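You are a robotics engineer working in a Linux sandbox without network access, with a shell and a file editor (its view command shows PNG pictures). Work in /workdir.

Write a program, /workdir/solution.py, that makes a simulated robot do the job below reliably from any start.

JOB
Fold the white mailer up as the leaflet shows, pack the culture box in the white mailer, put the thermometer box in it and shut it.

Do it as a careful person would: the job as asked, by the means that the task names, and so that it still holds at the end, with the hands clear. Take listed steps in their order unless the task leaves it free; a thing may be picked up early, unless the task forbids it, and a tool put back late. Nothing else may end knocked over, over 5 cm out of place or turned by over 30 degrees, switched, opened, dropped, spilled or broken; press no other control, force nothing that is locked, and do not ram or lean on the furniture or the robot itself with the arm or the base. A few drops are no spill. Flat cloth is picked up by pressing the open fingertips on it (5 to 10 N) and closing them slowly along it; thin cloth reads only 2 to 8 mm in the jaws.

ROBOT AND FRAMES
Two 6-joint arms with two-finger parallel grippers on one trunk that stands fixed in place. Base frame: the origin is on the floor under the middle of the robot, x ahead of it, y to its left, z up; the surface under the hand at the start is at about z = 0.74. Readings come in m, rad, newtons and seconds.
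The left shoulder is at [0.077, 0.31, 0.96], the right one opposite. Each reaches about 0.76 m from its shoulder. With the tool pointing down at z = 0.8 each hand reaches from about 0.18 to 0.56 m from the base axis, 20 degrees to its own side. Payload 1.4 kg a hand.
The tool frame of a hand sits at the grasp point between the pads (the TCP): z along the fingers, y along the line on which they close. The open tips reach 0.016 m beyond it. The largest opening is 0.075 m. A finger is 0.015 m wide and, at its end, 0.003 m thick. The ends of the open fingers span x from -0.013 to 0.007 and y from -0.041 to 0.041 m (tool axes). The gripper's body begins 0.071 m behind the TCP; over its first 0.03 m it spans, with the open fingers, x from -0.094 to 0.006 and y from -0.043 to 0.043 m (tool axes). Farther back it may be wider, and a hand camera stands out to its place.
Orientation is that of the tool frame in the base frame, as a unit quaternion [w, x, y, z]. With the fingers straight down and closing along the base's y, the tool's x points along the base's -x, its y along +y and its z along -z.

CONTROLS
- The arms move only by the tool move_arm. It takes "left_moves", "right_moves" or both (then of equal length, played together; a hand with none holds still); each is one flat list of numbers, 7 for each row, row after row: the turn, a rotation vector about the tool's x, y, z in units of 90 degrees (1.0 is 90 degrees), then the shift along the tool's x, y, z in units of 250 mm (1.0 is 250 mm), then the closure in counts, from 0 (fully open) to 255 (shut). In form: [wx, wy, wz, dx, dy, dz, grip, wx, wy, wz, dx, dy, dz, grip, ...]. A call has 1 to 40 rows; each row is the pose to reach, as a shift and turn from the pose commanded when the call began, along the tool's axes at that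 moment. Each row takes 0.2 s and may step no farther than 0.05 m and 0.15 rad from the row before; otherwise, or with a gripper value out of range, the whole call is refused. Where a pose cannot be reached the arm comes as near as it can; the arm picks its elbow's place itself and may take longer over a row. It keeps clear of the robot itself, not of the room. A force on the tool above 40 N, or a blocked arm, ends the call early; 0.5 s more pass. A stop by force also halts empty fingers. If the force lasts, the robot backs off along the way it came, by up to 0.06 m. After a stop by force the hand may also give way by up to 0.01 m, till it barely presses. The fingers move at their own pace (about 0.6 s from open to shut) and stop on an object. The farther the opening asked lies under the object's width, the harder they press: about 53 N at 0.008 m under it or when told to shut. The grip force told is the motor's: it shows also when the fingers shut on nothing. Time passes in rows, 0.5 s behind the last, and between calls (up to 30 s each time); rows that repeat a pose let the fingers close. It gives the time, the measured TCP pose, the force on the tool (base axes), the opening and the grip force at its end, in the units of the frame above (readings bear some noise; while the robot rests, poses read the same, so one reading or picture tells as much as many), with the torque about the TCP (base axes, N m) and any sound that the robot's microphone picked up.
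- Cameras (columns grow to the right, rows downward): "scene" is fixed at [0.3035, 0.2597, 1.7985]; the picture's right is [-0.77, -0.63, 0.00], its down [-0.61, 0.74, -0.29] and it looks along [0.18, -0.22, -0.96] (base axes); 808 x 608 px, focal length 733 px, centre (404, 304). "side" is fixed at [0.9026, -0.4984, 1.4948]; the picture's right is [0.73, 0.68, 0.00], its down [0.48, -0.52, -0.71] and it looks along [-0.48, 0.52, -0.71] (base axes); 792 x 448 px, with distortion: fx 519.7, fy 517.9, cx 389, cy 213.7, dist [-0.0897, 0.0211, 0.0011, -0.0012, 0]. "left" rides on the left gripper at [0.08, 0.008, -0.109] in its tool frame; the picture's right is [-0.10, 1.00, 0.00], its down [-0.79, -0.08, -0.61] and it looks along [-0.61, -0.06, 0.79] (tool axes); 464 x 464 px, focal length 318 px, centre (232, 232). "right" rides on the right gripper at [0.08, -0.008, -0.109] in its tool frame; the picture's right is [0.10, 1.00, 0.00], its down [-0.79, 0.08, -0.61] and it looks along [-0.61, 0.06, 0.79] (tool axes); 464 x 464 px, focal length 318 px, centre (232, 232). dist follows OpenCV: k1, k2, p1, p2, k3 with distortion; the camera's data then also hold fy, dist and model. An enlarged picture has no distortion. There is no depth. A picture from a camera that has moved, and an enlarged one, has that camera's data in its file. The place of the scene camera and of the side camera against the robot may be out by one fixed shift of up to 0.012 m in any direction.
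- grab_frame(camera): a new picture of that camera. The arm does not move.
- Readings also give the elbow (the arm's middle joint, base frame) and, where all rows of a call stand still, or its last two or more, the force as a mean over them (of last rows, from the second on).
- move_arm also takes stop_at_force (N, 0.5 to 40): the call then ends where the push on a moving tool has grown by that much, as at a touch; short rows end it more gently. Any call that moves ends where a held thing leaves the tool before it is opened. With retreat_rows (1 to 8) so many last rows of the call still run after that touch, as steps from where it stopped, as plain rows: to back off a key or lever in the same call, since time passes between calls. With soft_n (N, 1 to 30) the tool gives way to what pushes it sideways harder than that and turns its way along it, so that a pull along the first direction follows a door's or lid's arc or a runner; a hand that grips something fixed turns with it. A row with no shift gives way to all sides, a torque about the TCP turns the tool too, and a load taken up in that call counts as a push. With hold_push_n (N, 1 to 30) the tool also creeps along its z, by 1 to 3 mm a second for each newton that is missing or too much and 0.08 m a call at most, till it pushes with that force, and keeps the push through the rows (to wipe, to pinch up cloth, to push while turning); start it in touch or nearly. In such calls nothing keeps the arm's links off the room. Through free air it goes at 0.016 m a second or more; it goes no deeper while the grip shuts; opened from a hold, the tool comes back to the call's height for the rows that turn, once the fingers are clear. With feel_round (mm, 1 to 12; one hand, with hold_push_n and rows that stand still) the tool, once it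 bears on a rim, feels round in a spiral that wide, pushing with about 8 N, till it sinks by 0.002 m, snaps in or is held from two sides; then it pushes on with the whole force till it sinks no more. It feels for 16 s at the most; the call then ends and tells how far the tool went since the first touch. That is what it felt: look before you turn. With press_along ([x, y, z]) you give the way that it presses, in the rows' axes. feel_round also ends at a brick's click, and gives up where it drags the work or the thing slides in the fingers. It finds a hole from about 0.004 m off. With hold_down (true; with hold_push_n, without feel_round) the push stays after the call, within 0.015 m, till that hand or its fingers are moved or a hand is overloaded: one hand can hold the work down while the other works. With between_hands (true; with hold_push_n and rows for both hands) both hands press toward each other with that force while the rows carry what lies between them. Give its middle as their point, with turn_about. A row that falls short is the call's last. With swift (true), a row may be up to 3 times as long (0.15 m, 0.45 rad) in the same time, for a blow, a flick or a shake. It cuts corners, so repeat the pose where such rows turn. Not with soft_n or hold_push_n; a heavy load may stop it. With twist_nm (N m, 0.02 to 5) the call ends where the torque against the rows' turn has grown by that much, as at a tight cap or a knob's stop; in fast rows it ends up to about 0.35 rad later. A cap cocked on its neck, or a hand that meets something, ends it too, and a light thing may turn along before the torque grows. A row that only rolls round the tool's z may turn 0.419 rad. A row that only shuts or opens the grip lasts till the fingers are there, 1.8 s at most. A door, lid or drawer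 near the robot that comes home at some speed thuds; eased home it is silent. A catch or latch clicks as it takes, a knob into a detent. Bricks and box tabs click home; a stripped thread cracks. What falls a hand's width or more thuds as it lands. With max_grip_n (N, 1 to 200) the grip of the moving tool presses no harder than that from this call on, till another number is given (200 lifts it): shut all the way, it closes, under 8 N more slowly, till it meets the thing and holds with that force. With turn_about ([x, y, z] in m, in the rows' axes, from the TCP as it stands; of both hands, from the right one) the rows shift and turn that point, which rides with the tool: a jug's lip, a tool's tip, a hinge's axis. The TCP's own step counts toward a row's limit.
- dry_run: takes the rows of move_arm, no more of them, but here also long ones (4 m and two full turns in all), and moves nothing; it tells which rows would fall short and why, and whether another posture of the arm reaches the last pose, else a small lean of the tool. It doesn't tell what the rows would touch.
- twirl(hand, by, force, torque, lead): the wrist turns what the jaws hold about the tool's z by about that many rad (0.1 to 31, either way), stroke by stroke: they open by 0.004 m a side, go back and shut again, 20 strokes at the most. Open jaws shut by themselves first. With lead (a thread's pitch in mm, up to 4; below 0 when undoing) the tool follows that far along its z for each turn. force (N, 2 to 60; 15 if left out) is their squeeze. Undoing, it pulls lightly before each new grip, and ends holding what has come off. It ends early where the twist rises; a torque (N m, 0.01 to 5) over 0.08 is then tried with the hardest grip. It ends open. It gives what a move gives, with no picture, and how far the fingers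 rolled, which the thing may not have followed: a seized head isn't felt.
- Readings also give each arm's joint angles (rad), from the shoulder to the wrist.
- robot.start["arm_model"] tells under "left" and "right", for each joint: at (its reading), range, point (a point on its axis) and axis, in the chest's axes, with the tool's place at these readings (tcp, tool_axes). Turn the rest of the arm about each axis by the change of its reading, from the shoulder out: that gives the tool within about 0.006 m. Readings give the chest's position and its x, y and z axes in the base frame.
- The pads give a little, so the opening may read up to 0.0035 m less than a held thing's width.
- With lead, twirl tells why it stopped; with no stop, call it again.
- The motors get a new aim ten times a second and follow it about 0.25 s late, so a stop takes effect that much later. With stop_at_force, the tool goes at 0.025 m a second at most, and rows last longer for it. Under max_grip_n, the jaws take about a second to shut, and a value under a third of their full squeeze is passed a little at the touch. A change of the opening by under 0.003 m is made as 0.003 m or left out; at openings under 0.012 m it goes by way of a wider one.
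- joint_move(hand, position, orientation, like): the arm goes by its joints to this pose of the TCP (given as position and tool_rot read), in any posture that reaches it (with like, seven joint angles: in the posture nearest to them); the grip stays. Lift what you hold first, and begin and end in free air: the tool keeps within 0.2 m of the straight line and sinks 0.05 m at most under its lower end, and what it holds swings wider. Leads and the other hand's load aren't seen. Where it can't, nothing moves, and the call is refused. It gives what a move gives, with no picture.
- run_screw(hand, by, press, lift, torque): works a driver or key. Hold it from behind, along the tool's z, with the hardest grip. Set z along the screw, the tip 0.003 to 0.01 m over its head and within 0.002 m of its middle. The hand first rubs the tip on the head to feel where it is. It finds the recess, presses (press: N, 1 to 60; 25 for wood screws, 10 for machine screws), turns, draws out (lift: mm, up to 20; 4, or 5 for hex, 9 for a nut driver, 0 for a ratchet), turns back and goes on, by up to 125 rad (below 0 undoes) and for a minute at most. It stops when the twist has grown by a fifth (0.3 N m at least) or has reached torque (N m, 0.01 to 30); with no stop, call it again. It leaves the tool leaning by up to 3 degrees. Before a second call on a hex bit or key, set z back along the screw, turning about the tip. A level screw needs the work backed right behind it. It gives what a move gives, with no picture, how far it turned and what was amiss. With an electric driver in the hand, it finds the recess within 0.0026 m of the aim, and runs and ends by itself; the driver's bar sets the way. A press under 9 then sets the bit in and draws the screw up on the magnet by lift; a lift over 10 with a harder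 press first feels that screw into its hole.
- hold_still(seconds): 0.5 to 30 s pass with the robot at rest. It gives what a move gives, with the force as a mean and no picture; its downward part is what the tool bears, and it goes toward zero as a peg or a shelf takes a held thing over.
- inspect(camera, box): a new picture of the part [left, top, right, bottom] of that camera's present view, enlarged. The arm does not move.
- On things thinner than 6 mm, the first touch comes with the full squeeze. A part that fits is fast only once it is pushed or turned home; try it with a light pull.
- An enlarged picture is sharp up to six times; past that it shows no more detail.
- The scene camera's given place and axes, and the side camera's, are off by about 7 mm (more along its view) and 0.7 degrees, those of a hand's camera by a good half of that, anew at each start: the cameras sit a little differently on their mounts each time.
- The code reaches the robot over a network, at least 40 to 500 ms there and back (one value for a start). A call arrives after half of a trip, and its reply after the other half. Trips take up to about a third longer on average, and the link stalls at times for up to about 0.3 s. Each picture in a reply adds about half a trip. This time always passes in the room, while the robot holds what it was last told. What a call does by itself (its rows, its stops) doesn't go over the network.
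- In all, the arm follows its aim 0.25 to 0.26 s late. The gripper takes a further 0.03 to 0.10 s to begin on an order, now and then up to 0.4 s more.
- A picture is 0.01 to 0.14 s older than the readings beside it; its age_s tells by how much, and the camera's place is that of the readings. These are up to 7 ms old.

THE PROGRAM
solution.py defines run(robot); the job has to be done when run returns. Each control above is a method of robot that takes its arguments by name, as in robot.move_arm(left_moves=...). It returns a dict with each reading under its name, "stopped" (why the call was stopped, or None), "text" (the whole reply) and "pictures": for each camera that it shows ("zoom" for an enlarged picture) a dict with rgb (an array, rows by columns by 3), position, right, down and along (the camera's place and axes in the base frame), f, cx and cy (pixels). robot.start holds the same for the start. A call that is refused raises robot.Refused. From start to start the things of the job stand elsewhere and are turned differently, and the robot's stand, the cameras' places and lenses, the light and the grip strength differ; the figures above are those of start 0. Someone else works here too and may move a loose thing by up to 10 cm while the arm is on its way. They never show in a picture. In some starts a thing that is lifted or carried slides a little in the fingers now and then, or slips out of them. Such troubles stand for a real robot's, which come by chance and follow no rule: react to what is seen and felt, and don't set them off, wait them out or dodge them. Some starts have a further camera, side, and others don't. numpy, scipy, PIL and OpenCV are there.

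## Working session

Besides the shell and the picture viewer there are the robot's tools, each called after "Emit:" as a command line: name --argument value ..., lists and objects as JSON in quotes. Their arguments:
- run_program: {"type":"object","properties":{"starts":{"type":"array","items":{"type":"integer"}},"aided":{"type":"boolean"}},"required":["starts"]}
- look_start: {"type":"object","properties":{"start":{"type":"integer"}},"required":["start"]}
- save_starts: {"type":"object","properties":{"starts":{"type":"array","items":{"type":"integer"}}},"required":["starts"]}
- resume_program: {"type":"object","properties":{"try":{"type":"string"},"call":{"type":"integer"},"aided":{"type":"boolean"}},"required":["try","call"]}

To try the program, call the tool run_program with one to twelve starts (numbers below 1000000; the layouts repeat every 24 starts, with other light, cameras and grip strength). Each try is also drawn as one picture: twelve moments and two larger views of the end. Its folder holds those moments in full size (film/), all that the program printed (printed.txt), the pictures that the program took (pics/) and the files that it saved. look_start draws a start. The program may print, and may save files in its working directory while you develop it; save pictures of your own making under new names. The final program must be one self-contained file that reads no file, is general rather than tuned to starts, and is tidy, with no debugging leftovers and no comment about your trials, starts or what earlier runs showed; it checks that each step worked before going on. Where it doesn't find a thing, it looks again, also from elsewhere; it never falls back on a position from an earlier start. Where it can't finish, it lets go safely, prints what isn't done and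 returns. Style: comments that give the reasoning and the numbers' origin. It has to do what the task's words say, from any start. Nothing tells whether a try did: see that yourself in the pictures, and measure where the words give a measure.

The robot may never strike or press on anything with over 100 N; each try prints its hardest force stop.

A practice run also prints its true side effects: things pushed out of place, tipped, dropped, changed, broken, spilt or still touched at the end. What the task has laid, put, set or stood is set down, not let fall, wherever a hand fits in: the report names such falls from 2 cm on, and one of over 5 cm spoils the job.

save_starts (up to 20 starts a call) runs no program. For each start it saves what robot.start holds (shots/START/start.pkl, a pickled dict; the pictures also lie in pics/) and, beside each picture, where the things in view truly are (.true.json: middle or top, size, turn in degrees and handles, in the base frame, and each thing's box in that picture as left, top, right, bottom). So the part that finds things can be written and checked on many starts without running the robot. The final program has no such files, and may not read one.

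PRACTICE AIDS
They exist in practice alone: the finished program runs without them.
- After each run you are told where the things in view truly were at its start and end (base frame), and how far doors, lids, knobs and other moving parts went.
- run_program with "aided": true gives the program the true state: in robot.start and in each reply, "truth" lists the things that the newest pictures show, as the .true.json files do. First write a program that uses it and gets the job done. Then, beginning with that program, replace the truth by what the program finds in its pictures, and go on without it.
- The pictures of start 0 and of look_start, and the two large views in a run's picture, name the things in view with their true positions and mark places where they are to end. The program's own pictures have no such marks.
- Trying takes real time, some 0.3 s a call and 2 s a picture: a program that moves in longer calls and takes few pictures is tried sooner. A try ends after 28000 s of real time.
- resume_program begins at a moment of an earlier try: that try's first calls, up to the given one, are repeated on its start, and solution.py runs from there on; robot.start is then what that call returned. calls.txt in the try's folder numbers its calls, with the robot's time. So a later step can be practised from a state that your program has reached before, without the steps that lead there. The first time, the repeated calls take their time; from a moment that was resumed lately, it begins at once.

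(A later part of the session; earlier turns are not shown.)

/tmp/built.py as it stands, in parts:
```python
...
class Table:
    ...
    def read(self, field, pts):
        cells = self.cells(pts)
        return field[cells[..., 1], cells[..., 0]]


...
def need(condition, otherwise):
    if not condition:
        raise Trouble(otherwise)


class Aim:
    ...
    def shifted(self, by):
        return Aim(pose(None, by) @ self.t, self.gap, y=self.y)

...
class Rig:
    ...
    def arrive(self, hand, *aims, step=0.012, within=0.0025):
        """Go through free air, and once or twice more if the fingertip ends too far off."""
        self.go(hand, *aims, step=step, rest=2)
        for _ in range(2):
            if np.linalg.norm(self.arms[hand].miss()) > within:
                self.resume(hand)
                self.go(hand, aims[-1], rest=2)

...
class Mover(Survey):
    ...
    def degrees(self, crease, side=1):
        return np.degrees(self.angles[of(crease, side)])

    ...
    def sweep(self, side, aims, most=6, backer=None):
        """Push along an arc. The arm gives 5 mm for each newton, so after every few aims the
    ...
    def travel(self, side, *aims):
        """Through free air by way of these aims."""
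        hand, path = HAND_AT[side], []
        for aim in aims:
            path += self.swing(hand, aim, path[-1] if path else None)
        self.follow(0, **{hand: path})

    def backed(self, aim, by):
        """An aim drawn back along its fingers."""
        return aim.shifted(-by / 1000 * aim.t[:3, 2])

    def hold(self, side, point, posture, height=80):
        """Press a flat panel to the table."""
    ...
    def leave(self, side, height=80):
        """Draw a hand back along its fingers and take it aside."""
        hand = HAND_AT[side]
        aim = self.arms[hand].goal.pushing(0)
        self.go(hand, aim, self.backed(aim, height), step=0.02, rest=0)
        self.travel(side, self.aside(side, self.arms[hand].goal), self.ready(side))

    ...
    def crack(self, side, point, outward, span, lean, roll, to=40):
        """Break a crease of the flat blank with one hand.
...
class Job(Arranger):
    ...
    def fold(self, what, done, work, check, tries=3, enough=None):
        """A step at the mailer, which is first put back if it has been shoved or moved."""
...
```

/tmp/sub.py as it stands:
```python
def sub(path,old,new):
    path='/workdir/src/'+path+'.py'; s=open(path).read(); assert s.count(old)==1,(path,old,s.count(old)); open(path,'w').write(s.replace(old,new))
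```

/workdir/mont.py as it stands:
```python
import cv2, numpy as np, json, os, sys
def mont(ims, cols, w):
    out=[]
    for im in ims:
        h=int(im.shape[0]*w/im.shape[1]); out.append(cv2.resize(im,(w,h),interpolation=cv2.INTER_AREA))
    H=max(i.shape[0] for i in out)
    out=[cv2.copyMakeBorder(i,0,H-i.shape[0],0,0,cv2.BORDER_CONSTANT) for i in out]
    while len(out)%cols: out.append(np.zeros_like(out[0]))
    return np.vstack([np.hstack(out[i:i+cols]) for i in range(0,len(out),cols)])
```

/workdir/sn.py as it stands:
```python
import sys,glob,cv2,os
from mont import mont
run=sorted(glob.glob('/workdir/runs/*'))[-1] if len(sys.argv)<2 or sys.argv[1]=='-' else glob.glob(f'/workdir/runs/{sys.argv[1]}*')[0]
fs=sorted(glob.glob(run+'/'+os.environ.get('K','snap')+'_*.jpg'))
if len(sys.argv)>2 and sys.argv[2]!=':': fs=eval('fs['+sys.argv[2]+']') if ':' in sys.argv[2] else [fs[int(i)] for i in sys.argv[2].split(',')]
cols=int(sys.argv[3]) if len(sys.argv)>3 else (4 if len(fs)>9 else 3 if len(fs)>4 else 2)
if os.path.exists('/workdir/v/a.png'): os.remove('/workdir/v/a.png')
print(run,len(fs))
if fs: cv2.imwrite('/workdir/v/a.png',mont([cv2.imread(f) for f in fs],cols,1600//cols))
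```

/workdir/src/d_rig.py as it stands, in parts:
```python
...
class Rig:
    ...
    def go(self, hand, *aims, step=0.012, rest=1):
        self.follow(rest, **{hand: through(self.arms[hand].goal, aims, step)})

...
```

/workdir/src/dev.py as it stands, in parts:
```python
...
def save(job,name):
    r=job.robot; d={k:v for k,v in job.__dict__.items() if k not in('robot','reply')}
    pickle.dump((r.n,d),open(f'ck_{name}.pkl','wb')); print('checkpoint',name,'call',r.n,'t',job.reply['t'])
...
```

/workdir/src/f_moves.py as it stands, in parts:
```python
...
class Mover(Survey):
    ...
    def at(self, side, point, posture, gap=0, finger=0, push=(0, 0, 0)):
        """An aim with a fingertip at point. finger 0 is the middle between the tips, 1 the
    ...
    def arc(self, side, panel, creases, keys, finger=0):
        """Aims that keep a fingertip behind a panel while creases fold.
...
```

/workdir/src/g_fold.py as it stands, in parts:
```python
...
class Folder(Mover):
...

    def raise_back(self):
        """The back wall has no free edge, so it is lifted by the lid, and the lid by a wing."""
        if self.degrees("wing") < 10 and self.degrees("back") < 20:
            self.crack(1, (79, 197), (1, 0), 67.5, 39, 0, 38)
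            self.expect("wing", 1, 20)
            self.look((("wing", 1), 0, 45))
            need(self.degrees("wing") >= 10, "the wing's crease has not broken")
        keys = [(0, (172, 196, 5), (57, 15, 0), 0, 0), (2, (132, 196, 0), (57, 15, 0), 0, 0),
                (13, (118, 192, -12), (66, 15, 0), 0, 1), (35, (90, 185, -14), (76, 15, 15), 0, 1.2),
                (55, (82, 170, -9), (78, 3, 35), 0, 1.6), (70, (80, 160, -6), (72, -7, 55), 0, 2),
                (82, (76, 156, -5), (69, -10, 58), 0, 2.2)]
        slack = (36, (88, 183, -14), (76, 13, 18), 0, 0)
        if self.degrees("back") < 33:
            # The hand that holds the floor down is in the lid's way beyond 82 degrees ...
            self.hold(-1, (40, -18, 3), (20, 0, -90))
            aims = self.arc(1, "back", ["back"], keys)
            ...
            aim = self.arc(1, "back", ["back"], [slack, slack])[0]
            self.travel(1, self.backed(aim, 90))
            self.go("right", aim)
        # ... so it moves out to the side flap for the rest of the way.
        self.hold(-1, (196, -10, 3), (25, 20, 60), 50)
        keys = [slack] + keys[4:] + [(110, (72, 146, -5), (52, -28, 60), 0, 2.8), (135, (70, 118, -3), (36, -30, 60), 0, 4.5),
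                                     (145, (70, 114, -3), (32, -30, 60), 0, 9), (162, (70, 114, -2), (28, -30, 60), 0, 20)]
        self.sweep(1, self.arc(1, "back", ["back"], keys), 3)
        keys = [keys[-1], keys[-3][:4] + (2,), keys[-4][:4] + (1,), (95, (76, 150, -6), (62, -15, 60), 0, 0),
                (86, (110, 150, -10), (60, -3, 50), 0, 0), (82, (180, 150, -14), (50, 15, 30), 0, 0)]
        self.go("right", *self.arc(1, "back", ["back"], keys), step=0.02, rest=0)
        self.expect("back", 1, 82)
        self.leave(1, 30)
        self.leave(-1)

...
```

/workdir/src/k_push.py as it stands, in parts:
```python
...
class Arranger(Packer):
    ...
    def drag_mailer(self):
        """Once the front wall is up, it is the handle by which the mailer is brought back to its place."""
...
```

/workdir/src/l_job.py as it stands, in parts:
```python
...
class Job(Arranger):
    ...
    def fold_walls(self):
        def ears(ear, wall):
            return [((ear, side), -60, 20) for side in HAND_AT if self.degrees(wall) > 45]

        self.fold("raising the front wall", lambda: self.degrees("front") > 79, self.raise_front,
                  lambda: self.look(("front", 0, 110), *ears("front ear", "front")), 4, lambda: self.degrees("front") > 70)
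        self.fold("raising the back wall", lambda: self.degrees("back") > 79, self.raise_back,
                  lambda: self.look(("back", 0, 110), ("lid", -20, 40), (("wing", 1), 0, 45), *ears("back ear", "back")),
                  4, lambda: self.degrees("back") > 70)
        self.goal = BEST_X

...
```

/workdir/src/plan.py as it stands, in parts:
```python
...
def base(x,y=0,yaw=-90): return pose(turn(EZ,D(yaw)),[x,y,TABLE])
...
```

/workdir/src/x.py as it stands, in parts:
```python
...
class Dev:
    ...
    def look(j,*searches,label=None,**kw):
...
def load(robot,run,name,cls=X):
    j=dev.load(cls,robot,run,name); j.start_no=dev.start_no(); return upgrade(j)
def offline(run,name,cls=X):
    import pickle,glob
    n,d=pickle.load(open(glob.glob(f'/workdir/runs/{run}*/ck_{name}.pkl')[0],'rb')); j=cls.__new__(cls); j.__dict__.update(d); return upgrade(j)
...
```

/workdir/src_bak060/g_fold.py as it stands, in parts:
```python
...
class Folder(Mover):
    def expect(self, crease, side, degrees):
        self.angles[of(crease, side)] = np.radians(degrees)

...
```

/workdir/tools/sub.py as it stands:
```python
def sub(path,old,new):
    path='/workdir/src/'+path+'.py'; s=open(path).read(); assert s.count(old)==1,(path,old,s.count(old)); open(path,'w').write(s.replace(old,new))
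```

View /workdir/v/a.png

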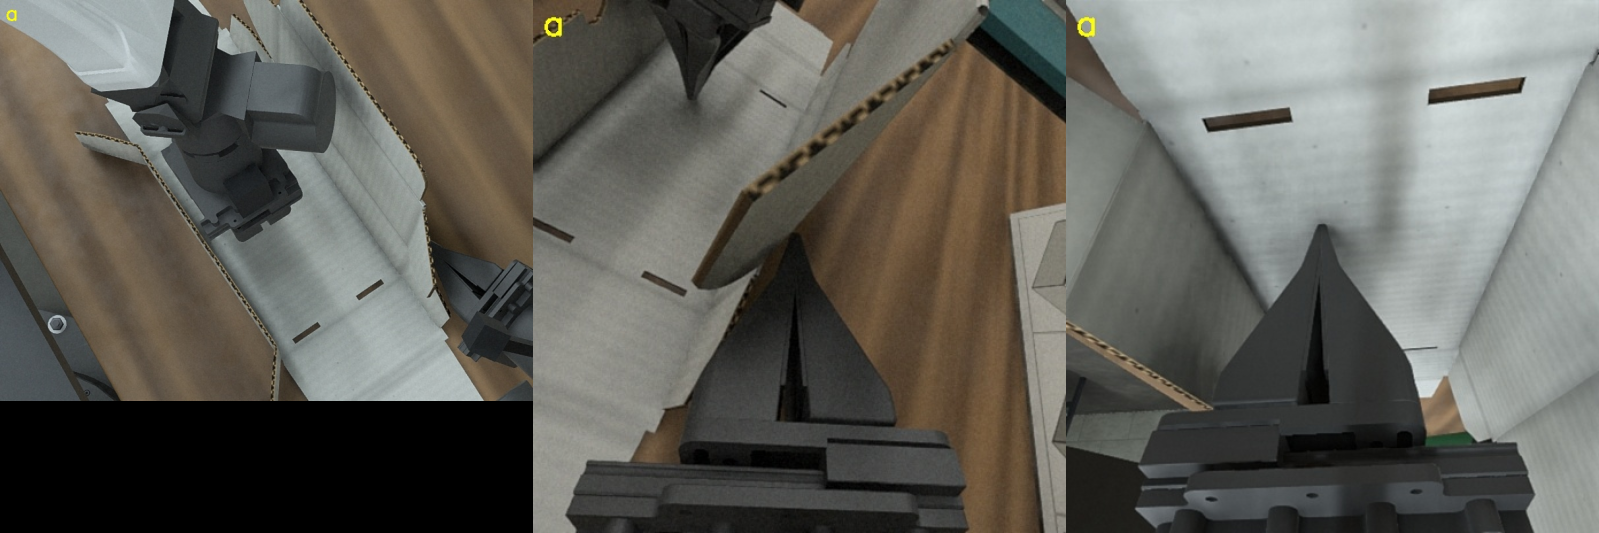

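Emit:
resume_program --try "074_start4" --call 234 --aided true

```text
start 4: the program ran to its end; ended at 486 s after 4 calls; force stops 0; side effects: kit box left inner is still touched; picture: runs/080_start4/film.png
truly, at the start (base frame, m): white mailer middle [0.393, -0.146, 0.741], turned -117.0 degrees; culture box middle [0.284, 0.206, 0.749], turned 45.0 degrees; white mailer inside top [0.397, -0.148, 0.743], turned -117.0 degrees; thermometer box middle [0.409, -0.464, 0.749], turned 26.0 degrees; white mailer right inner wall middle [0.299, -0.327, 0.741], turned to 0.0 degrees (shut 90.0, open 0.0); white mailer right wall top middle [0.315, -0.297, 0.741], turned to 0.0 degrees (shut 90.0, open 0.0); white mailer right back ear middle [0.416, -0.301, 0.741], turned to 0.0 degrees (shut 90.0, open 0.0); white mailer right outer wall middle [0.331, -0.266, 0.741], turned to 0.0 degrees (shut 90.0, open 0.0); white mailer left front ear middle [0.371, 0.009, 0.741], turned to -0.0 degrees (shut 90.0, open 0.0); white mailer right lid wing middle [0.505, -0.334, 0.741], turned to 0.0 degrees (shut 90.0, open 0.0); white mailer front wall middle [0.311, -0.103, 0.741], turned to 0.0 degrees (shut 90.0, open 0.0); white mailer right front ear middle [0.253, -0.217, 0.741], turned to -0.0 degrees (shut 90.0, open 0.0); white mailer left outer wall middle [0.456, -0.026, 0.741], turned to 0.0 degrees (shut 90.0, open 0.0); white mailer back wall middle [0.476, -0.189, 0.741], turned to -0.0 degrees (shut 90.0, open 0.0); white mailer left wall top middle [0.472, 0.005, 0.741], turned to 0.0 degrees (shut 90.0, open 0.0); white mailer left inner wall middle [0.487, 0.035, 0.741], turned to 0.0 degrees (shut 90.0, open 0.0)
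truly, at the end (base frame, m): white mailer middle [0.368, 0.002, 0.742], turned -87.0 degrees; culture box middle [0.353, 0.421, 0.749], turned 0.0 degrees; white mailer inside top [0.372, 0.002, 0.743], turned -87.0 degrees; thermometer box middle [0.49, -0.497, 0.749], turned 28.0 degrees; white mailer left inner wall middle [0.356, 0.206, 0.741], turned to 0.3 degrees (shut 90.0, open 0.0); white mailer left wall top middle [0.358, 0.172, 0.741], turned to -0.3 degrees (shut 90.0, open 0.0); white mailer right lid wing middle [0.532, -0.102, 0.82], turned to 24.5 degrees (shut 90.0, open 0.0); white mailer left outer wall middle [0.36, 0.137, 0.742], turned to -0.0 degrees (shut 90.0, open 0.0); white mailer right back ear middle [0.461, -0.12, 0.759], turned to 1.1 degrees (shut 90.0, open 0.0); white mailer left front ear middle [0.281, 0.118, 0.771], turned to -38.7 degrees (shut 90.0, open 0.0); white mailer left back ear middle [0.446, 0.134, 0.759], turned to 0.1 degrees (shut 90.0, open 0.0); white mailer back wall middle [0.455, 0.007, 0.76], turned to 35.0 degrees (shut 90.0, open 0.0); white mailer lid middle [0.53, 0.011, 0.812], turned to -0.1 degrees (shut 90.0, open 0.0); white mailer right outer wall middle [0.376, -0.133, 0.742], turned to 0.8 degrees (shut 90.0, open 0.0); white mailer right wall top middle [0.378, -0.168, 0.742], turned to 0.4 degrees (shut 90.0, open 0.0); white mailer right inner wall middle [0.38, -0.202, 0.743], turned to 0.4 degrees (shut 90.0, open 0.0)
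truly, parts that move: white mailer right inner wall turns from 90 (shut) to 0 (open) degrees: 0 at the start, 0 to 0.4 on the way, 0.4 at the end; white mailer right wall top turns from 90 (shut) to 0 (open) degrees: 0 at the start, -0.1 to 0.4 on the way, 0.4 at the end; white mailer right back ear turns from 90 (shut) to 0 (open) degrees: 0 at the start, 0 to 1.1 on the way, 1.1 at the end; white mailer right outer wall turns from 90 (shut) to 0 (open) degrees: 0 at the start, 0 to 0.8 on the way, 0.8 at the end; white mailer left front ear turns from 90 (shut) to 0 (open) degrees: -0 at the start, -38.7 to -0 on the way, -38.7 at the end; white mailer right lid wing turns from 90 (shut) to 0 (open) degrees: 0 at the start, 0 to 25.8 on the way, 24.5 at the end; white mailer front wall turns from 90 (shut) to 0 (open) degrees: 0 at the start, 0 to 87.5 on the way, 87.5 at the end; white mailer right front ear turns from 90 (shut) to 0 (open) degrees: -0 at the start, -0 to -0 on the way, -0 at the end
a | ([0.368, 0.002, 0.742], -87.0, 0) bw=35 lfe=-39 rbe=1 rlw=24 row=1
[89.9 88.7 90.8] [-194.8  -11.3   -0.3]
```

```bash
cd /workdir && python sn.py - : 3
```

```text
/workdir/runs/080_start4 3
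```

View /workdir/v/a.png

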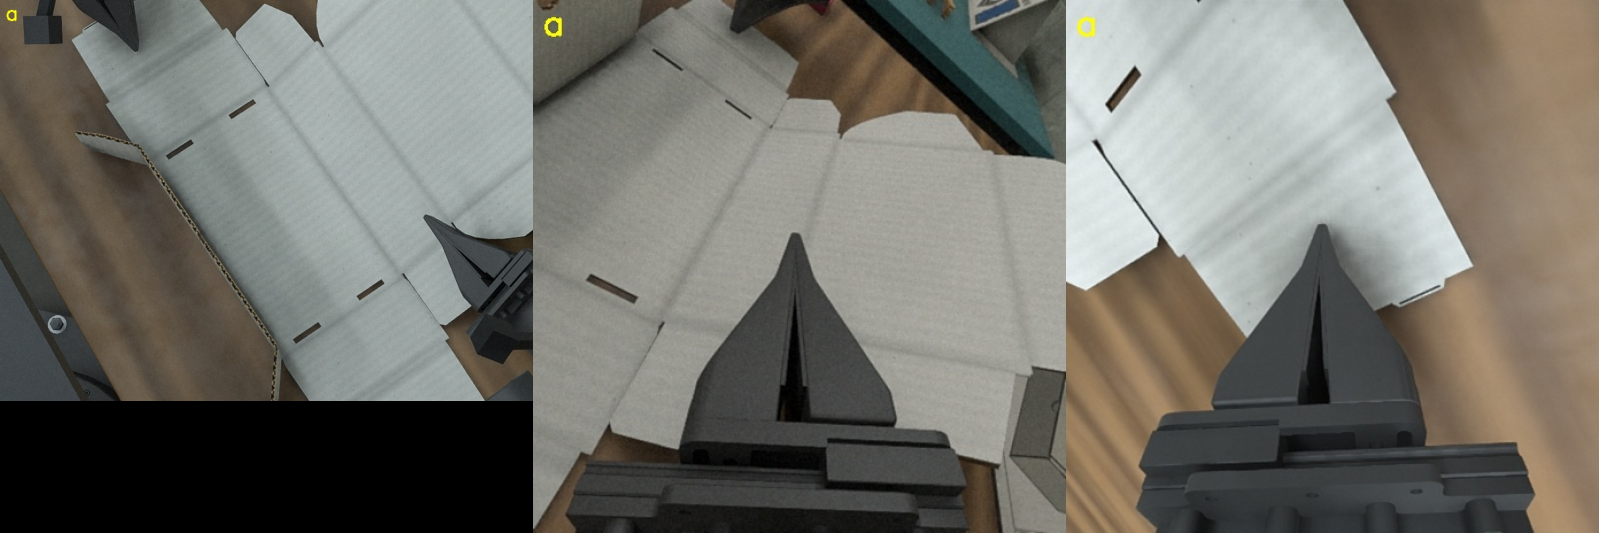

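Emit:
resume_program --try "074_start4" --call 226 --aided true

```text
start 4: the program ran to its end; ended at 468 s after 4 calls; force stops 0; side effects: kit box is still touched; kit box right dust is still touched; picture: runs/081_start4/film.png
truly, at the start (base frame, m): white mailer middle [0.393, -0.146, 0.741], turned -117.0 degrees; culture box middle [0.284, 0.206, 0.749], turned 45.0 degrees; white mailer inside top [0.397, -0.148, 0.743], turned -117.0 degrees; thermometer box middle [0.409, -0.464, 0.749], turned 26.0 degrees; white mailer right inner wall middle [0.299, -0.327, 0.741], turned to 0.0 degrees (shut 90.0, open 0.0); white mailer right wall top middle [0.315, -0.297, 0.741], turned to 0.0 degrees (shut 90.0, open 0.0); white mailer right back ear middle [0.416, -0.301, 0.741], turned to 0.0 degrees (shut 90.0, open 0.0); white mailer right outer wall middle [0.331, -0.266, 0.741], turned to 0.0 degrees (shut 90.0, open 0.0); white mailer left front ear middle [0.371, 0.009, 0.741], turned to -0.0 degrees (shut 90.0, open 0.0); white mailer right lid wing middle [0.505, -0.334, 0.741], turned to 0.0 degrees (shut 90.0, open 0.0); white mailer front wall middle [0.311, -0.103, 0.741], turned to 0.0 degrees (shut 90.0, open 0.0); white mailer right front ear middle [0.253, -0.217, 0.741], turned to -0.0 degrees (shut 90.0, open 0.0); white mailer left outer wall middle [0.456, -0.026, 0.741], turned to 0.0 degrees (shut 90.0, open 0.0); white mailer back wall middle [0.476, -0.189, 0.741], turned to -0.0 degrees (shut 90.0, open 0.0); white mailer left wall top middle [0.472, 0.005, 0.741], turned to 0.0 degrees (shut 90.0, open 0.0); white mailer left inner wall middle [0.487, 0.035, 0.741], turned to 0.0 degrees (shut 90.0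, open 0.0)
truly, at the end (base frame, m): white mailer middle [0.367, 0.002, 0.741], turned -87.0 degrees; culture box middle [0.353, 0.421, 0.749], turned 0.0 degrees; white mailer inside top [0.371, 0.003, 0.743], turned -87.0 degrees; thermometer box middle [0.49, -0.497, 0.749], turned 28.0 degrees; white mailer right lid wing middle [0.527, -0.102, 0.826], turned to 24.7 degrees (shut 90.0, open 0.0); white mailer front wall middle [0.305, -0.001, 0.773], turned to 87.5 degrees (shut 90.0, open 0.0); white mailer right back ear middle [0.46, -0.12, 0.76], turned to 0.3 degrees (shut 90.0, open 0.0); white mailer left outer wall middle [0.359, 0.137, 0.742], turned to 0.0 degrees (shut 90.0, open 0.0); white mailer left front ear middle [0.28, 0.119, 0.771], turned to -38.7 degrees (shut 90.0, open 0.0); white mailer lid middle [0.525, 0.012, 0.817], turned to 0.9 degrees (shut 90.0, open 0.0); white mailer back wall middle [0.454, 0.007, 0.761], turned to 37.7 degrees (shut 90.0, open 0.0); white mailer left wall top middle [0.357, 0.172, 0.742], turned to 0.0 degrees (shut 90.0, open 0.0); white mailer left back ear middle [0.445, 0.135, 0.76], turned to 0.1 degrees (shut 90.0, open 0.0); white mailer tuck flap middle [0.594, 0.016, 0.872], turned to 0.1 degrees (shut 90.0, open 0.0); white mailer left inner wall middle [0.355, 0.206, 0.742], turned to 0.0 degrees (shut 90.0, open 0.0); white mailer right outer wall middle [0.375, -0.132, 0.742], turned to 0.0 degrees (shut 90.0, open 0.0)
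truly, parts that move: white mailer right inner wall turns from 90 (shut) to 0 (open) degrees: 0 at the start, 0 to 0 on the way, 0 at the end; white mailer right wall top turns from 90 (shut) to 0 (open) degrees: 0 at the start, -0.1 to 0 on the way, -0.1 at the end; white mailer right back ear turns from 90 (shut) to 0 (open) degrees: 0 at the start, 0 to 0.3 on the way, 0.3 at the end; white mailer right outer wall turns from 90 (shut) to 0 (open) degrees: 0 at the start, 0 to 0 on the way, 0 at the end; white mailer left front ear turns from 90 (shut) to 0 (open) degrees: -0 at the start, -38.7 to -0 on the way, -38.7 at the end; white mailer right lid wing turns from 90 (shut) to 0 (open) degrees: 0 at the start, 0 to 24.7 on the way, 24.7 at the end; white mailer front wall turns from 90 (shut) to 0 (open) degrees: 0 at the start, 0 to 87.5 on the way, 87.5 at the end; white mailer right front ear turns from 90 (shut) to 0 (open) degrees: -0 at the start, -0 to -0 on the way, -0 at the end
a | ([0.367, 0.002, 0.741], -87.0, 0) bw=38 fw=88 lfe=-39 l=1 rlw=25
[104.8 158.1  59.5] [-45.4 -22.4  -4.2]
```

```bash
cd /workdir && python sn.py - : 3; python -c "
import sys; sys.path.insert(0,'src')
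from x import *
np.set_printoptions(precision=4)
for n in('laid','walls'): j=offline('074',n); print(j.base[:3,3],np.degrees(np.arctan2(j.base[1,0],j.base[0,0])))
"
```

```text
/workdir/runs/081_start4 3
[0.3725 0.0053 0.74  ] -86.4613891100652
[0.3735 0.0002 0.74  ] -87.02196672123159
```

View /workdir/v/a.png

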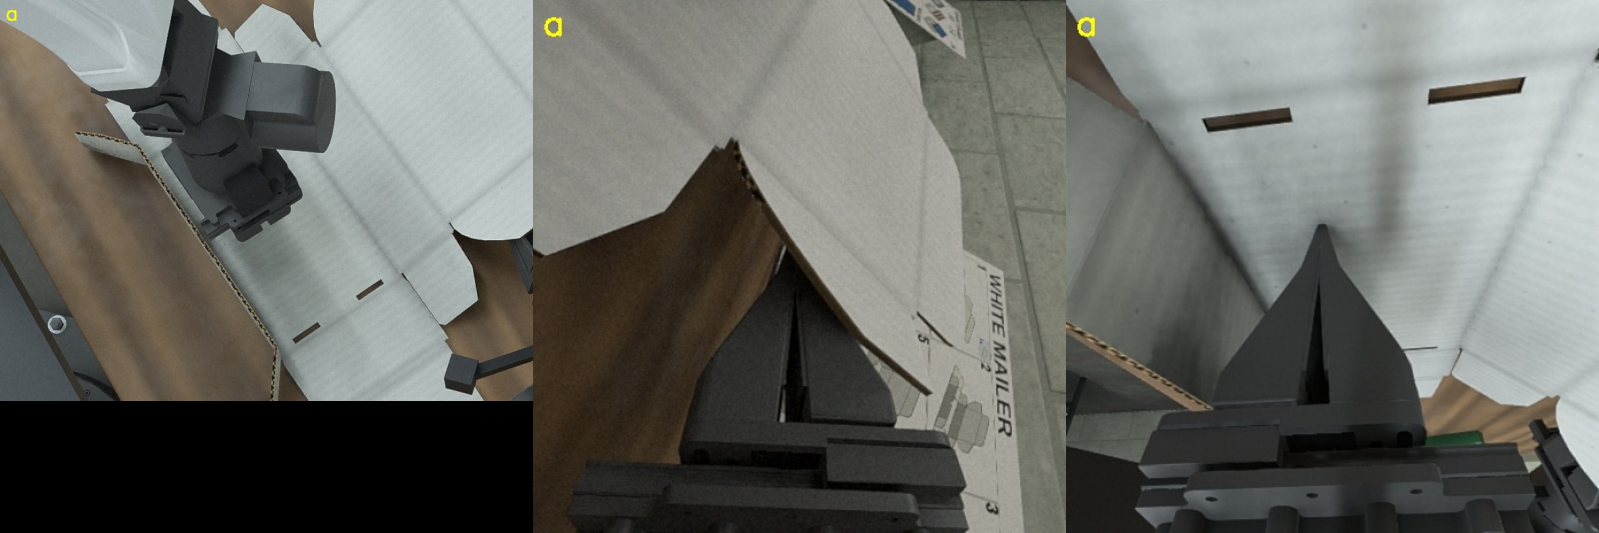

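```bash
cd /workdir && python - <<'E'
import re
s=open('src/g_fold.py').read()
a=s.index('        keys = [(0, (172, 196, 5)'); b=s.index('        keys = [keys[-1], keys[-3][:4] + (2,), keys[-4][:4] + (1,)')
s=s[:a]+'''        rising = [(55, (78, 174, -9), (78, 3, 35), 0, 1.6), (70, (74, 164, -6), (72, -7, 55), 0, 2),
                  (82, (72, 158, -5), (69, -10, 58), 0, 2.2)]

        def under(degrees):
            return degrees, (84, 183, -14), (76, 13, 18), 0, 0

        if self.degrees("back") < 28:
            # The hand that holds the floor down is in the lid's way beyond 82 degrees ...
            self.hold(-1, (40, -18, 3), (20, 0, -90))
            keys = [(0, (172, 196, 5), (57, 15, 0), 0, 0), (2, (132, 196, 0), (57, 15, 0), 0, 0),
                    (13, (118, 192, -12), (66, 15, 0), 0, 1), (35, (90, 185, -14), (76, 15, 15), 0, 1.2)]
            aims = self.arc(1, "back", ["back"], keys + rising)
            self.travel(1, aims[0].shifted(0.06 * EZ))
            self.go("right", aims[0])
            self.expect("back", 1, 40)
            self.sweep(1, aims, 3)
            self.go("right", *self.arc(1, "back", ["back"], rising[::-1] + [under(32)]), step=0.02, rest=0)
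            self.leave(1, 90)
            self.leave(-1)
            self.look(("back", 0, 60))
            need(self.degrees("back") >= 28, "the lid has not come up")
        # ... so it presses on the side flap for the rest of the way.
        self.hold(-1, (196, -10, 3), (25, 20, 60), 50)
        rest = self.degrees("back")
        keys = [under(min(36, rest - 4))] + rising + [
            (110, (68, 146, -5), (52, -28, 60), 0, 2.8), (135, (66, 116, -3), (36, -30, 60), 0, 4.5),
            (145, (66, 112, -3), (32, -30, 60), 0, 14), (162, (66, 112, -2), (28, -30, 60), 0, 24)]
        aims = self.arc(1, "back", ["back"], keys)
        self.travel(1, self.backed(aims[0], 90))
        self.go("right", aims[0])
        self.sweep(1, aims, 6)
'''+s[b:]
open('src/g_fold.py','w').write(s)
E
cat /tmp/k5.py; cat /tmp/k1.py
```

```text
import sys; sys.path.insert(0,'/workdir/src'); sys.path.insert(0,'/workdir')
from plan import *
import collections
class F(X):
    def follow(j,rest=1,**paths):
        f=sys._getframe(1); names=[]
        while f and f.f_code.co_name!='<module>':
            if f.f_code.co_name not in('follow','go','arrive','travel','sweep','<lambda>'): names.append(f.f_code.co_name)
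            f=f.f_back
        for h,p in paths.items():
            a=j.arms[h]; key='.'.join(names[::-1][1:3])+' '+h[0]
            for aim in p[::2]+p[-1:]:
                q,m=a.motor_angles(aim.t); lim=np.minimum(q-Q_MIN,Q_MAX-q); who=str(lim.argmin()+1) if lim.min()<m+.03 else 'e'
                T[key][col]=min(T[key].get(col,(9,'')),(m,who))
            a.goal=p[-1].towards(p[-1],0); a.q=a.motor_angles(a.goal.t)[0]; a.opening=max(a.goal.gap,abs(a.goal.y)/.522)
    def flush(j,l=''): pass
T=collections.defaultdict(dict)
cols=[(.33,0,0),(.345,0,0),(.36,0,0),(.375,0,0),(.39,0,0),(.405,0,0),(.42,0,0),(.375,.03,0),(.375,-.03,0),(.375,0,6),(.375,0,-6)]
def chain(j):
    j.raise_front(); j.raise_back(); j.angles.update(ang(fe=-40,be=-15)); j.fold_ears(1); j.fold_ears(-1); j.right_back()
    for s in (1,-1): j.fold_side(s); j.expect_side(s,LATCHED,FIRM)
    j.boxes={CULTURE:pose(turn(EZ,D(151)),[.42,.42,.749]),THERMOMETER:pose(turn(EZ,D(180)),[.4,-.4,.749])}
    try:
        j.pack(CULTURE); j.boxes[CULTURE]=j.berth(CULTURE,-1,30,29,3); j.pack(THERMOMETER)
    except Trouble as t: print(col,t)
    j.fold_tuck(); j.fold_wing(1); j.fold_wing(-1); j.shut_lid()
for col in cols:
    j=fake(col[0],col[1],-90+col[2]); j.__class__=F; chain(j)
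print(' '*28,*[f'{c[0]*1000:.0f},{c[1]*1000:.0f},{c[2]}'.rjust(8) for c in cols])
for k,v in T.items():
    if min(m for m,_ in v.values())<.12: print(k.ljust(28),*[(f'{v[c][0]:.2f}{v[c][1]}' if c in v and v[c][0]<.2 else '').rjust(8) for c in cols])
import sys; sys.path.insert(0,'/workdir/src'); sys.path.insert(0,'/workdir')
from plan import *
j=fake(.385); j.raise_front(); j.flush('front'); j.raise_back(); j.flush('back'); j.angles.update(ang(fe=-40,be=-15)); j.fold_ears(1); j.fold_ears(-1); j.flush('ears'); j.right_back(); j.flush('wall')
for s in (1,-1): j.fold_side(s); j.expect_side(s,LATCHED,FIRM); j.flush('side')
j.fold_tuck(); j.flush('tuck'); j.fold_wing(1); j.fold_wing(-1); j.flush('wings'); j.shut_lid(); j.flush('lid')
L=np.concatenate(j.low)*1000
for y in range(-160,320,40):
    m=(L[:,1]>=y)&(L[:,1]<y+40)
    if m.any(): print(y,L[m,0].min().round(),L[m,0].max().round(),end=' | ')
print(j.rows)
```

```bash
cd /workdir && (python /tmp/k5.py 2>&1 | cut -c1-150; python /tmp/k1.py 2>&1 | cut -c1-330 | head -12)
```

```text
                              330,0,0  345,0,0  360,0,0  375,0,0  390,0,0  405,0,0  420,0,0 375,30,0 375,-30,0  375,0,6 375,0,-6
raise_front.crack r                                                 0.184    0.114    0.034                      0.134         
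raise_back.crack r                                                           0.15e    0.03e    0.17e                           
raise_back r                                                                 0.14e   -0.01e             0.185    0.05e         
fold_tuck l                                                                                    0.026                      0.016
fold_tuck.leave l                                                                              0.026                      0.016
fold_wing r                                                                                             0.086    0.086         
fold_wing l                                                                                    0.116                      0.084
shut_lid r                                                                   0.144    0.054                      0.164         
-- raise_front43 
-- front 
-- raise_back68 
-- raise_back89 r:wing+=-4(f+2 raise_back86 back32)
-- back r:wing+=-4(f+2 raise_back99 back36)
-- ears l:front=-5(f-1 hold_front31 ); r:front ear+=-0(f+1 fold_ear118 beR110); l:front ear-=-0(f-1 fold_ear118 beL110)
-- wall r:tuck*=3(J5 right_back142 back97)
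-- fold_side166 r:wing+=1(f+2 crack208 ); r:front ear+=-2(f+3 crack211 ); r:back ear+=1(f+2 crack211 )
-- side r:outer+=-6(f-1 latch_side200 ); r:top+=-2(f-1 latch_side200 ); r:front ear+=-4(f-1 latch_side206 )
-- fold_side166 l:front ear-=-2(f-3 crack211 ); l:back ear-=1(f-2 crack211 )
-- side l:outer-=-6(f+1 latch_side200 ); l:top-=-2(f+1 latch_side206 ); l:front ear-=-4(f+1 latch_side206 )
-- tuck l:wing-=-8(f+2 fold_tuck24 tuck-22); l:lid=4(f+1 fold_tuck12 ); r:tuck=-2(f-1 fold_tuck24 tuck-22)
```

```bash
cd /workdir && cat > solution.py <<'E'
import sys; sys.path.insert(0,'/workdir/src')
from x import *
def run(robot):
    j=load(robot,'078','front'); j.drag_mailer(); j.look()
    j.verbose=True; j.watch=('back wall','lid','front wall','right back ear','right lid wing'); j.raise_back()
    j.look(("back", 0, 110), ("lid", -20, 40), (("wing", 1), 0, 45),(("back ear",1),-60,20),(("back ear",-1),-60,20)); dev.save(j,'walls')
E
```

```text
(no output)
```

Emit:
resume_program --try "078_start4" --call 184 --aided true

```text
start 4: the program crashed; ended at 476 s after 48 calls; force stops 0; side effects: none; picture: runs/082_start4/film.png
truly, at the start (base frame, m): white mailer middle [0.393, -0.146, 0.741], turned -117.0 degrees; culture box middle [0.284, 0.206, 0.749], turned 45.0 degrees; white mailer inside top [0.397, -0.148, 0.743], turned -117.0 degrees; thermometer box middle [0.409, -0.464, 0.749], turned 26.0 degrees; white mailer right inner wall middle [0.299, -0.327, 0.741], turned to 0.0 degrees (shut 90.0, open 0.0); white mailer right wall top middle [0.315, -0.297, 0.741], turned to 0.0 degrees (shut 90.0, open 0.0); white mailer right back ear middle [0.416, -0.301, 0.741], turned to 0.0 degrees (shut 90.0, open 0.0); white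 mailer right outer wall middle [0.331, -0.266, 0.741], turned to 0.0 degrees (shut 90.0, open 0.0); white mailer left front ear middle [0.371, 0.009, 0.741], turned to -0.0 degrees (shut 90.0, open 0.0); white mailer right lid wing middle [0.505, -0.334, 0.741], turned to 0.0 degrees (shut 90.0, open 0.0); white mailer front wall middle [0.311, -0.103, 0.741], turned to 0.0 degrees (shut 90.0, open 0.0); white mailer right front ear middle [0.253, -0.217, 0.741], turned to -0.0 degrees (shut 90.0, open 0.0); white mailer left outer wall middle [0.456, -0.026, 0.741], turned to 0.0 degrees (shut 90.0, open 0.0); white mailer back wall middle [0.476, -0.189, 0.741], turned to -0.0 degrees (shut 90.0, open 0.0); white mailer left wall top middle [0.472, 0.005, 0.741], turned to 0.0 degrees (shut 90.0, open 0.0); white mailer left inner wall middle [0.487, 0.035, 0.741], turned to 0.0 degrees (shut 90.0, open 0.0)
truly, at the end (base frame, m): white mailer middle [0.369, 0.004, 0.747], turned -86.0 degrees; culture box middle [0.353, 0.421, 0.749], turned 0.0 degrees; white mailer inside top [0.373, 0.005, 0.748], turned -86.0 degrees; thermometer box middle [0.49, -0.497, 0.749], turned 28.0 degrees; white mailer left inner wall middle [0.355, 0.208, 0.747], turned to 0.0 degrees (shut 90.0, open 0.0); white mailer right front ear middle [0.3, -0.122, 0.783], turned to -37.8 degrees (shut 90.0, open 0.0); white mailer right inner wall middle [0.382, -0.199, 0.747], turned to -0.0 degrees (shut 90.0, open 0.0); white mailer left front ear middle [0.284, 0.121, 0.783], turned to -37.8 degrees (shut 90.0, open 0.0); white mailer left wall top middle [0.358, 0.174, 0.747], turned to 0.0 degrees (shut 90.0, open 0.0); white mailer right wall top middle [0.38, -0.165, 0.747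], turned to -0.1 degrees (shut 90.0, open 0.0); white mailer left outer wall middle [0.36, 0.139, 0.747], turned to 0.0 degrees (shut 90.0, open 0.0); white mailer right outer wall middle [0.378, -0.13, 0.747], turned to 0.1 degrees (shut 90.0, open 0.0); white mailer left back ear middle [0.452, 0.137, 0.742], turned to 0.1 degrees (shut 90.0, open 0.0); white mailer right back ear middle [0.468, -0.117, 0.742], turned to 0.3 degrees (shut 90.0, open 0.0); white mailer front wall middle [0.309, 0.0, 0.784], turned to 87.1 degrees (shut 90.0, open 0.0); white mailer left lid wing middle [0.546, 0.132, 0.742], turned to 0.0 degrees (shut 90.0, open 0.0)
truly, parts that move: white mailer right inner wall turns from 90 (shut) to 0 (open) degrees: 0 at the start, 0 to 0 on the way, -0 at the end; white mailer right wall top turns from 90 (shut) to 0 (open) degrees: 0 at the start, -0.1 to 0 on the way, -0.1 at the end; white mailer right back ear turns from 90 (shut) to 0 (open) degrees: 0 at the start, 0 to 0.3 on the way, 0.3 at the end; white mailer right outer wall turns from 90 (shut) to 0 (open) degrees: 0 at the start, 0 to 0.1 on the way, 0.1 at the end; white mailer left front ear turns from 90 (shut) to 0 (open) degrees: -0 at the start, -76.7 to -0 on the way, -37.8 at the end; white mailer right lid wing turns from 90 (shut) to 0 (open) degrees: 0 at the start, 0 to 63.1 on the way, 38.8 at the end; white mailer front wall turns from 90 (shut) to 0 (open) degrees: 0 at the start, 0 to 160.8 on the way, 87.1 at the end; white mailer right front ear turns from 90 (shut) to 0 (open) degrees: -0 at the start, -76.7 to -0 on the way, -37.8 at the end
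holding l [-46.  -60.3  24.1] miss [2.  1.2 2.1] F [-1.3 -2.7  0.3] w 2.3 54.6
look 1 | 0.94 moved -1,5,0.8 
rolled r [ 89.1 195.8  -1. ] miss [10.1 -1.2 -4. ] F [ 2.  -3.2 25.2] w 49.0 5.4
look 2 | 0.95 moved -1,-0,0.4 wR=14
    bw=-0.0 l=0.0 fw=87.1 rbe=0.3 rlw=17.2 @0.365,0.002,-89 push [0. 0. 0.] miss [ 2.7 -0.8 -1.5] F [-1.4 -3.1  2.7]
    bw=0.2 l=0.0 fw=87.1 rbe=0.3 rlw=38.1 @0.365,0.002,-89 push [-0.4  0.2  1. ] miss [2.2 1.7 0.3] F [-2.5 -3.4  3.6]
    bw=10.5 l=4.3 fw=87.1 rbe=0.3 rlw=35.6 @0.365,0.002,-88 push [-0.8  0.2  1. ] miss [ 10.1  -3.8 -10.4] F [-3.5 -0.8  5.3]
    bw=12.6 l=5.5 fw=87.1 rbe=0.3 rlw=36.4 @0.366,0.003,-88 push [-2.3  0.7  1.6] miss [ 6.7 -0.2 -6. ] F [-4.  -1.5  4.5]
    bw=12.8 l=5.8 fw=87.1 rbe=0.3 rlw=37.2 @0.366,0.003,-88 push [-2.8  0.7  1.9] miss [ 5.9 -0.1 -5. ] F [-3.6 -0.9  5.4]
    bw=25.6 l=7.5 fw=87.1 rbe=0.3 rlw=63.1 @0.368,0.004,-86 push [-2.8  0.7  2.2] miss [ 7.5  7.3 -7. ] F [-4.2  1.   3.8]
    bw=5.5 l=-1.3 fw=87.1 rbe=0.3 rlw=46.5 @0.368,0.004,-86 push [-2.7 -0.1  2.9] miss [-11.6   0.7  14.3] F [ 0.3  0.8 -3.2]
    bw=5.5 l=-1.3 fw=87.1 rbe=0.3 rlw=46.5 @0.368,0.004,-86 push [-0.9  0.1  1.4] miss [-4.6  0.7  4.7] F [ 1.3  0.8 -3.8]
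    bw=5.5 l=-1.3 fw=87.1 rbe=0.3 rlw=46.5 @0.368,0.004,-86 push [-0.4  0.   0.5] miss [-0.1  0.4  0.8] F [-0.9  1.8  3.7]
    bw=5.5 l=-1.3 fw=87.1 rbe=0.3 rlw=46.5 @0.368,0.004,-86 push [-0.5 -0.1  0.2] miss [-0.  -0.8  1. ] F [-1.4  1.2  2.7]
look 3 | 0.90 moved -3,5,2.3 front=92(87!)
Traceback (most recent call last):
  File "solution.py", line 5, in run
    j.verbose=True; j.watch=('back wall','lid','front wall','right back ear','right lid wing'); j.raise_back()
                                                                                                ~~~~~~~~~~~~^^
  File "/workdir/src/g_fold.py", line 90, in raise_back
    need(self.degrees("back") >= 28, "the lid has not come up")
    ~~~~^^^^^^^^^^^^^^^^^^^^^^^^^^^^^^^^^^^^^^^^^^^^^^^^^^^^^^^
  File "/workdir/src/d_rig.py", line 138, in need
    raise Trouble(otherwise)
d_rig.Trouble: the lid has not come up
```

```bash
cd /workdir && python - <<'E'
import sys; sys.path.insert(0,'/workdir/tools')
s=open('src/g_fold.py').read()
a=s.index('    def raise_back'); b=s.index('        keys = [keys[-1], keys[-3][:4] + (2,), keys[-4][:4] + (1,)')
s=s[:a]+'''    def lift_lid(self):
        """The back wall has no free edge, so its crease is broken by lifting the lid: the lower
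        finger of the open hand slides under it like a spatula, by way of a wing."""
        if self.degrees("wing") < 11:
            self.crack(1, (79, 197), (1, 0), 67.5, 39, 0, 40)
            self.expect("wing", 1, 20)
            self.look((("wing", 1), 0, 45))
            need(self.degrees("wing") >= 11, "the wing's crease has not broken")
        self.hold(-1, (40, -18, 3), (20, 0, -90))
        level = (71, 12, -12)
        keys = [(2, (80, 190, 2), level, 75, (-0.5, 0, 0.5)), (20, (72, 186, -4), (78, 12, 0), 75, 2.5),
                (40, (72, 182, -4), (80, 10, 16), 70, 2), (60, (72, 174, -4), (78, 3, 38), 60, 2),
                (80, (72, 166, -4), (72, -7, 58), 50, 2)]
        entry = self.at(1, (165, 192, 8), level, 75, -1)
        self.travel(1, entry.shifted(0.06 * EZ))
        self.arrive("right", entry)
        self.go("right", self.at(1, (125, 192, 6), level, 75, -1), step=0.008, rest=0)
        self.expect("back", 1, 40)
        self.sweep(1, self.arc(1, "back", ["back"], keys, -1), 3)
        keys = keys[:2:-1] + [(30, (90, 182, -8), (80, 10, 10), 75, 0)]
        self.go("right", *self.arc(1, "back", ["back"], keys, -1), step=0.02, rest=0)
        self.leave(1, 80)
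        self.leave(-1)

    def raise_back(self):
        """On the floor, the hand that holds the mailer would be in the lid's way; it presses on a side flap."""
        self.hold(-1, (196, -10, 3), (25, 20, 60), 50)
        keys = [(min(36, self.degrees("back") - 4), (84, 183, -14), (76, 13, 18), 0, 0),
                (55, (78, 174, -9), (78, 3, 35), 0, 1.6), (70, (74, 164, -6), (72, -7, 55), 0, 2),
                (82, (72, 158, -5), (69, -10, 58), 0, 2.2), (110, (68, 146, -5), (52, -28, 60), 0, 2.8),
                (135, (66, 116, -3), (36, -30, 60), 0, 4.5), (145, (66, 112, -3), (32, -30, 60), 0, 14),
                (162, (66, 112, -2), (28, -30, 60), 0, 24)]
        aims = self.arc(1, "back", ["back"], keys)
        self.travel(1, self.backed(aims[0], 90))
        self.go("right", aims[0])
        self.sweep(1, aims, 6)
'''+s[b:]
open('src/g_fold.py','w').write(s)
from sub import sub
sub('l_job','''        self.fold("raising the back wall",''','''        self.fold("lifting the lid", lambda: self.degrees("back") > 27, self.lift_lid,
                  lambda: self.look(("back", 0, 60), (("wing", 1), 0, 60)), 4)
        self.fold("raising the back wall",''')
E
sed -i 's/j.raise_back()/j.lift_lid(); j.raise_back()/' /tmp/k1.py /tmp/k5.py /tmp/k6.py; cp /tmp/k[156].py tools/; (python /tmp/k5.py 2>&1 | cut -c1-150|head -6; python /tmp/k1.py 2>&1 | cut -c1-330 | head -6); cat src/clear.py | head -60
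```

```text
                              330,0,0  345,0,0  360,0,0  375,0,0  390,0,0  405,0,0  420,0,0 375,30,0 375,-30,0  375,0,6 375,0,-6
raise_front.crack r                                                 0.184    0.114    0.034                      0.134         
lift_lid.crack r                                                             0.11e   -0.00e    0.12e                           
raise_back r                                                                 0.194    0.104             0.185    0.124         
fold_tuck l                                                                                    0.026                      0.016
fold_tuck.leave l                                                                              0.026                      0.016
-- raise_front43 
-- front 
-- lift_lid69 
-- back r:wing+=-7(f-2 lift_lid81 back5); r:lid=-4(f+1 lift_lid81 back58); r:tuck=-3(f+1 lift_lid81 back58)
-- ears l:front=-5(f-1 hold_front31 ); r:front ear+=-0(f+1 fold_ear116 beR110); l:front ear-=-0(f-1 fold_ear116 beL110)
-- wall r:tuck*=3(J5 right_back140 back97)
"""dev: clearances between hands, arms, mailer panels, table (metres)"""
from d_rig import *
from scipy.spatial import ConvexHull
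import functools
def _edges(p,step):
    h=ConvexHull(p); pts=[p]
    es={tuple(sorted((a,b))) for s in h.simplices for a,b in ((s[0],s[1]),(s[1],s[2]),(s[0],s[2]))}
    for a,b in es:
        n=int(np.linalg.norm(p[a]-p[b])/step)
        if n: pts.append(p[a]+(p[b]-p[a])*(np.arange(1,n+1)/(n+1))[:,None])
    return np.concatenate(pts),np.unique(h.equations.round(6),axis=0)
@functools.lru_cache(None)
def shape(mm):
    parts=hand_parts(mm/1000*1.044); out=[_edges(p,0.003 if i in(0,4) else 0.006 if i<8 else 0.012) for i,p in enumerate(parts)]
    pts=np.concatenate([o[0] for o in out]); idx=np.concatenate([[i]*len(o[0]) for i,o in enumerate(out)])
    n=max(len(o[1]) for o in out); pl=np.array([np.concatenate([o[1]]+[o[1][:1]]*(n-len(o[1]))) for o in out])
    return pts,idx,pl
PN=['f+tip','f+1','f+2','f+3','f-tip','f-1','f-2','f-3','rail','cyl','j5','stalk','cam']
def to_hand(pts,t,opening):
    pl=shape(round(opening*1000))[2]; q=apply(inv(t),pts)
    d=(q@pl.reshape(-1,4)[:,:3].T+pl.reshape(-1,4)[:,3]).reshape(len(q),*pl.shape[:2]).max(2)
    return d  # points x parts
from scipy.optimize import nnls
LB={'fore':(2,(.10,.325),(-.04,.04),(1.25,1.318)),'j4':(3,(.29,.365),(-.04,.04),(1.245,1.318)),'j5':(3,(.35,.413),(-.035,.035),(1.175,1.252)),'grip':(4,(.295,.355),(-.03,.03),(1.13,1.245))}
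def pieces(arm,t,opening):
    h=arm.hand; q=arm.motor_angles(t)[0]+arm.errors[:6]; points,axes=LINES[h]; T=arm.foot(arm.errors); F=[]
    for i in range(5): T=T@about(points[i],axes[i],q[i]-Q_REF[i]); F.append(T@pose(None,[0,.3*SIDE[h],0]))
    d={n:apply(F[v[0]],box_corners(*v[1:])) for n,v in LB.items()}
    d.update({n:apply(t,p) for n,p in zip(PN,hand_parts(opening*1.044)) if n!='j5'}); return d
def cdist(P,Q):
    M=(P[:,None]-Q[None]).reshape(-1,3); w,_=nnls(np.vstack([M.T,np.full(len(M),10.)]),[0,0,0,10.]); return np.linalg.norm(M.T@w)
def between(pa,pb,cap=0.06):
    na,nb=list(pa),list(pb); A,B=np.array([pa[n] for n in na]),np.array([pb[n] for n in nb])
    ca,cb=A.mean(1),B.mean(1); u=cb[None]-ca[:,None]; u/=np.linalg.norm(u,axis=2,keepdims=True)
    low=np.einsum('jpk,ijk->ijp',B,u).min(2)-np.einsum('ipk,ijk->ijp',A,u).max(2)
    best=(cap,'','')
    for k in np.argsort(low,None):
        i,j=divmod(k,len(nb))
        if low[i,j]-0.008>=best[0] or best[0]<=1e-5: break
        d=cdist(A[i],B[j])-(0.008 if na[i] in LB or nb[j] in LB else 0)
        best=min(best,(d,na[i],nb[j]))
    return best
def hands(a,ta,oa,b,tb,ob): return between(pieces(a,ta,oa),pieces(b,tb,ob))
def trunk(arm,t,opening):
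    """clearance to the shoulder plate (x<0.135, z .82...90) and to the own upper arm"""
    P=pieces(arm,t,opening); P.pop('fore'); h=arm.hand
    q=arm.motor_angles(t)[0]; points,axes=LINES[h]; T=about(points[0],axes[0],q[0])@about(points[1],axes[1],q[1])@pose(None,[0,.3*SIDE[h],0])
    return between(P,{'plate':box_corners((-.2,.135),(-.45,.45),(.77,.905)),'upper':apply(T,box_corners((.045,.115),(-.04,.04),(.92,1.2)))})
def _hull(o):
    return ConvexHull(o).equations
HULL={n:_hull(p[3]) for n,p in PANELS.items()}
RIMS={n:np.c_[along_outline(p[3],0.003)[0],np.full(len(along_outline(p[3],0.003)[0]),0.0015)] if n[0]!='top' else np.array([[np.sign(n[1])*.1696,y,.0015] for y in np.linspace(-.058,.058,30)]) for n,p in PANELS.items()}
def mailer(t,opening,base,angles,notips=False):
    """{panel:(distance,part)}"""
    pts,idx,_=shape(round(opening*1000)); w=apply(t,pts); out={}
    for n,P in panel_poses(base,angles).items():
        q=apply(inv(P),w); d2=(q[:,:2]@HULL[n][:,:2].T+HULL[n][:,2]).max(1); dz=np.abs(q[:,2]-0.0015)-0.0015
        d=np.where((d2>0)&(dz>0),np.hypot(d2,dz),np.maximum(d2,dz))
        flat=P[2,2]>.999 and P[2,3]<TABLE+.001
        if notips and flat: continue
```

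```bash
cd /workdir && python - <<'E'
import sys; sys.path.insert(0,'/workdir/tools')
from sub import sub
sub('g_fold','''(40, (72, 182, -4), (80, 10, 16), 70, 2), (60, (72, 174, -4), (78, 3, 38), 60, 2),
                (80, (72, 166, -4), (72, -7, 58), 50, 2)]''','''(40, (72, 182, -4), (80, 10, 18), 75, 2), (60, (72, 176, -4), (78, 3, 42), 75, 2),
                (78, (72, 170, -4), (72, -7, 64), 75, 2)]''')
E
(python /tmp/k1.py 2>&1 | cut -c1-330 | head -5); cat > solution.py <<'E'
import sys; sys.path.insert(0,'/workdir/src')
from x import *
def run(robot):
    j=load(robot,'078','front'); j.drag_mailer(); j.look()
    j.verbose=True; j.watch=('back wall','lid','front wall','right back ear','right lid wing'); j.lift_lid(); j.look(("back", 0, 60), (("wing", 1), 0, 60)); dev.save(j,'lifted')
    if j.degrees('back')>27:
        j.raise_back()
        j.look(("back", 0, 110), ("lid", -20, 40), (("wing", 1), 0, 45),(("back ear",1),-60,20),(("back ear",-1),-60,20)); dev.save(j,'walls')
E
```

```text
-- raise_front43 
-- front 
-- lift_lid69 
-- back r:wing+=-7(f-2 lift_lid81 back5); r:tuck=-3(f+1 lift_lid81 back56)
-- ears l:front=-5(f-1 hold_front31 ); r:front ear+=-0(f+1 fold_ear116 beR110); l:front ear-=-0(f-1 fold_ear116 beL110)
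```

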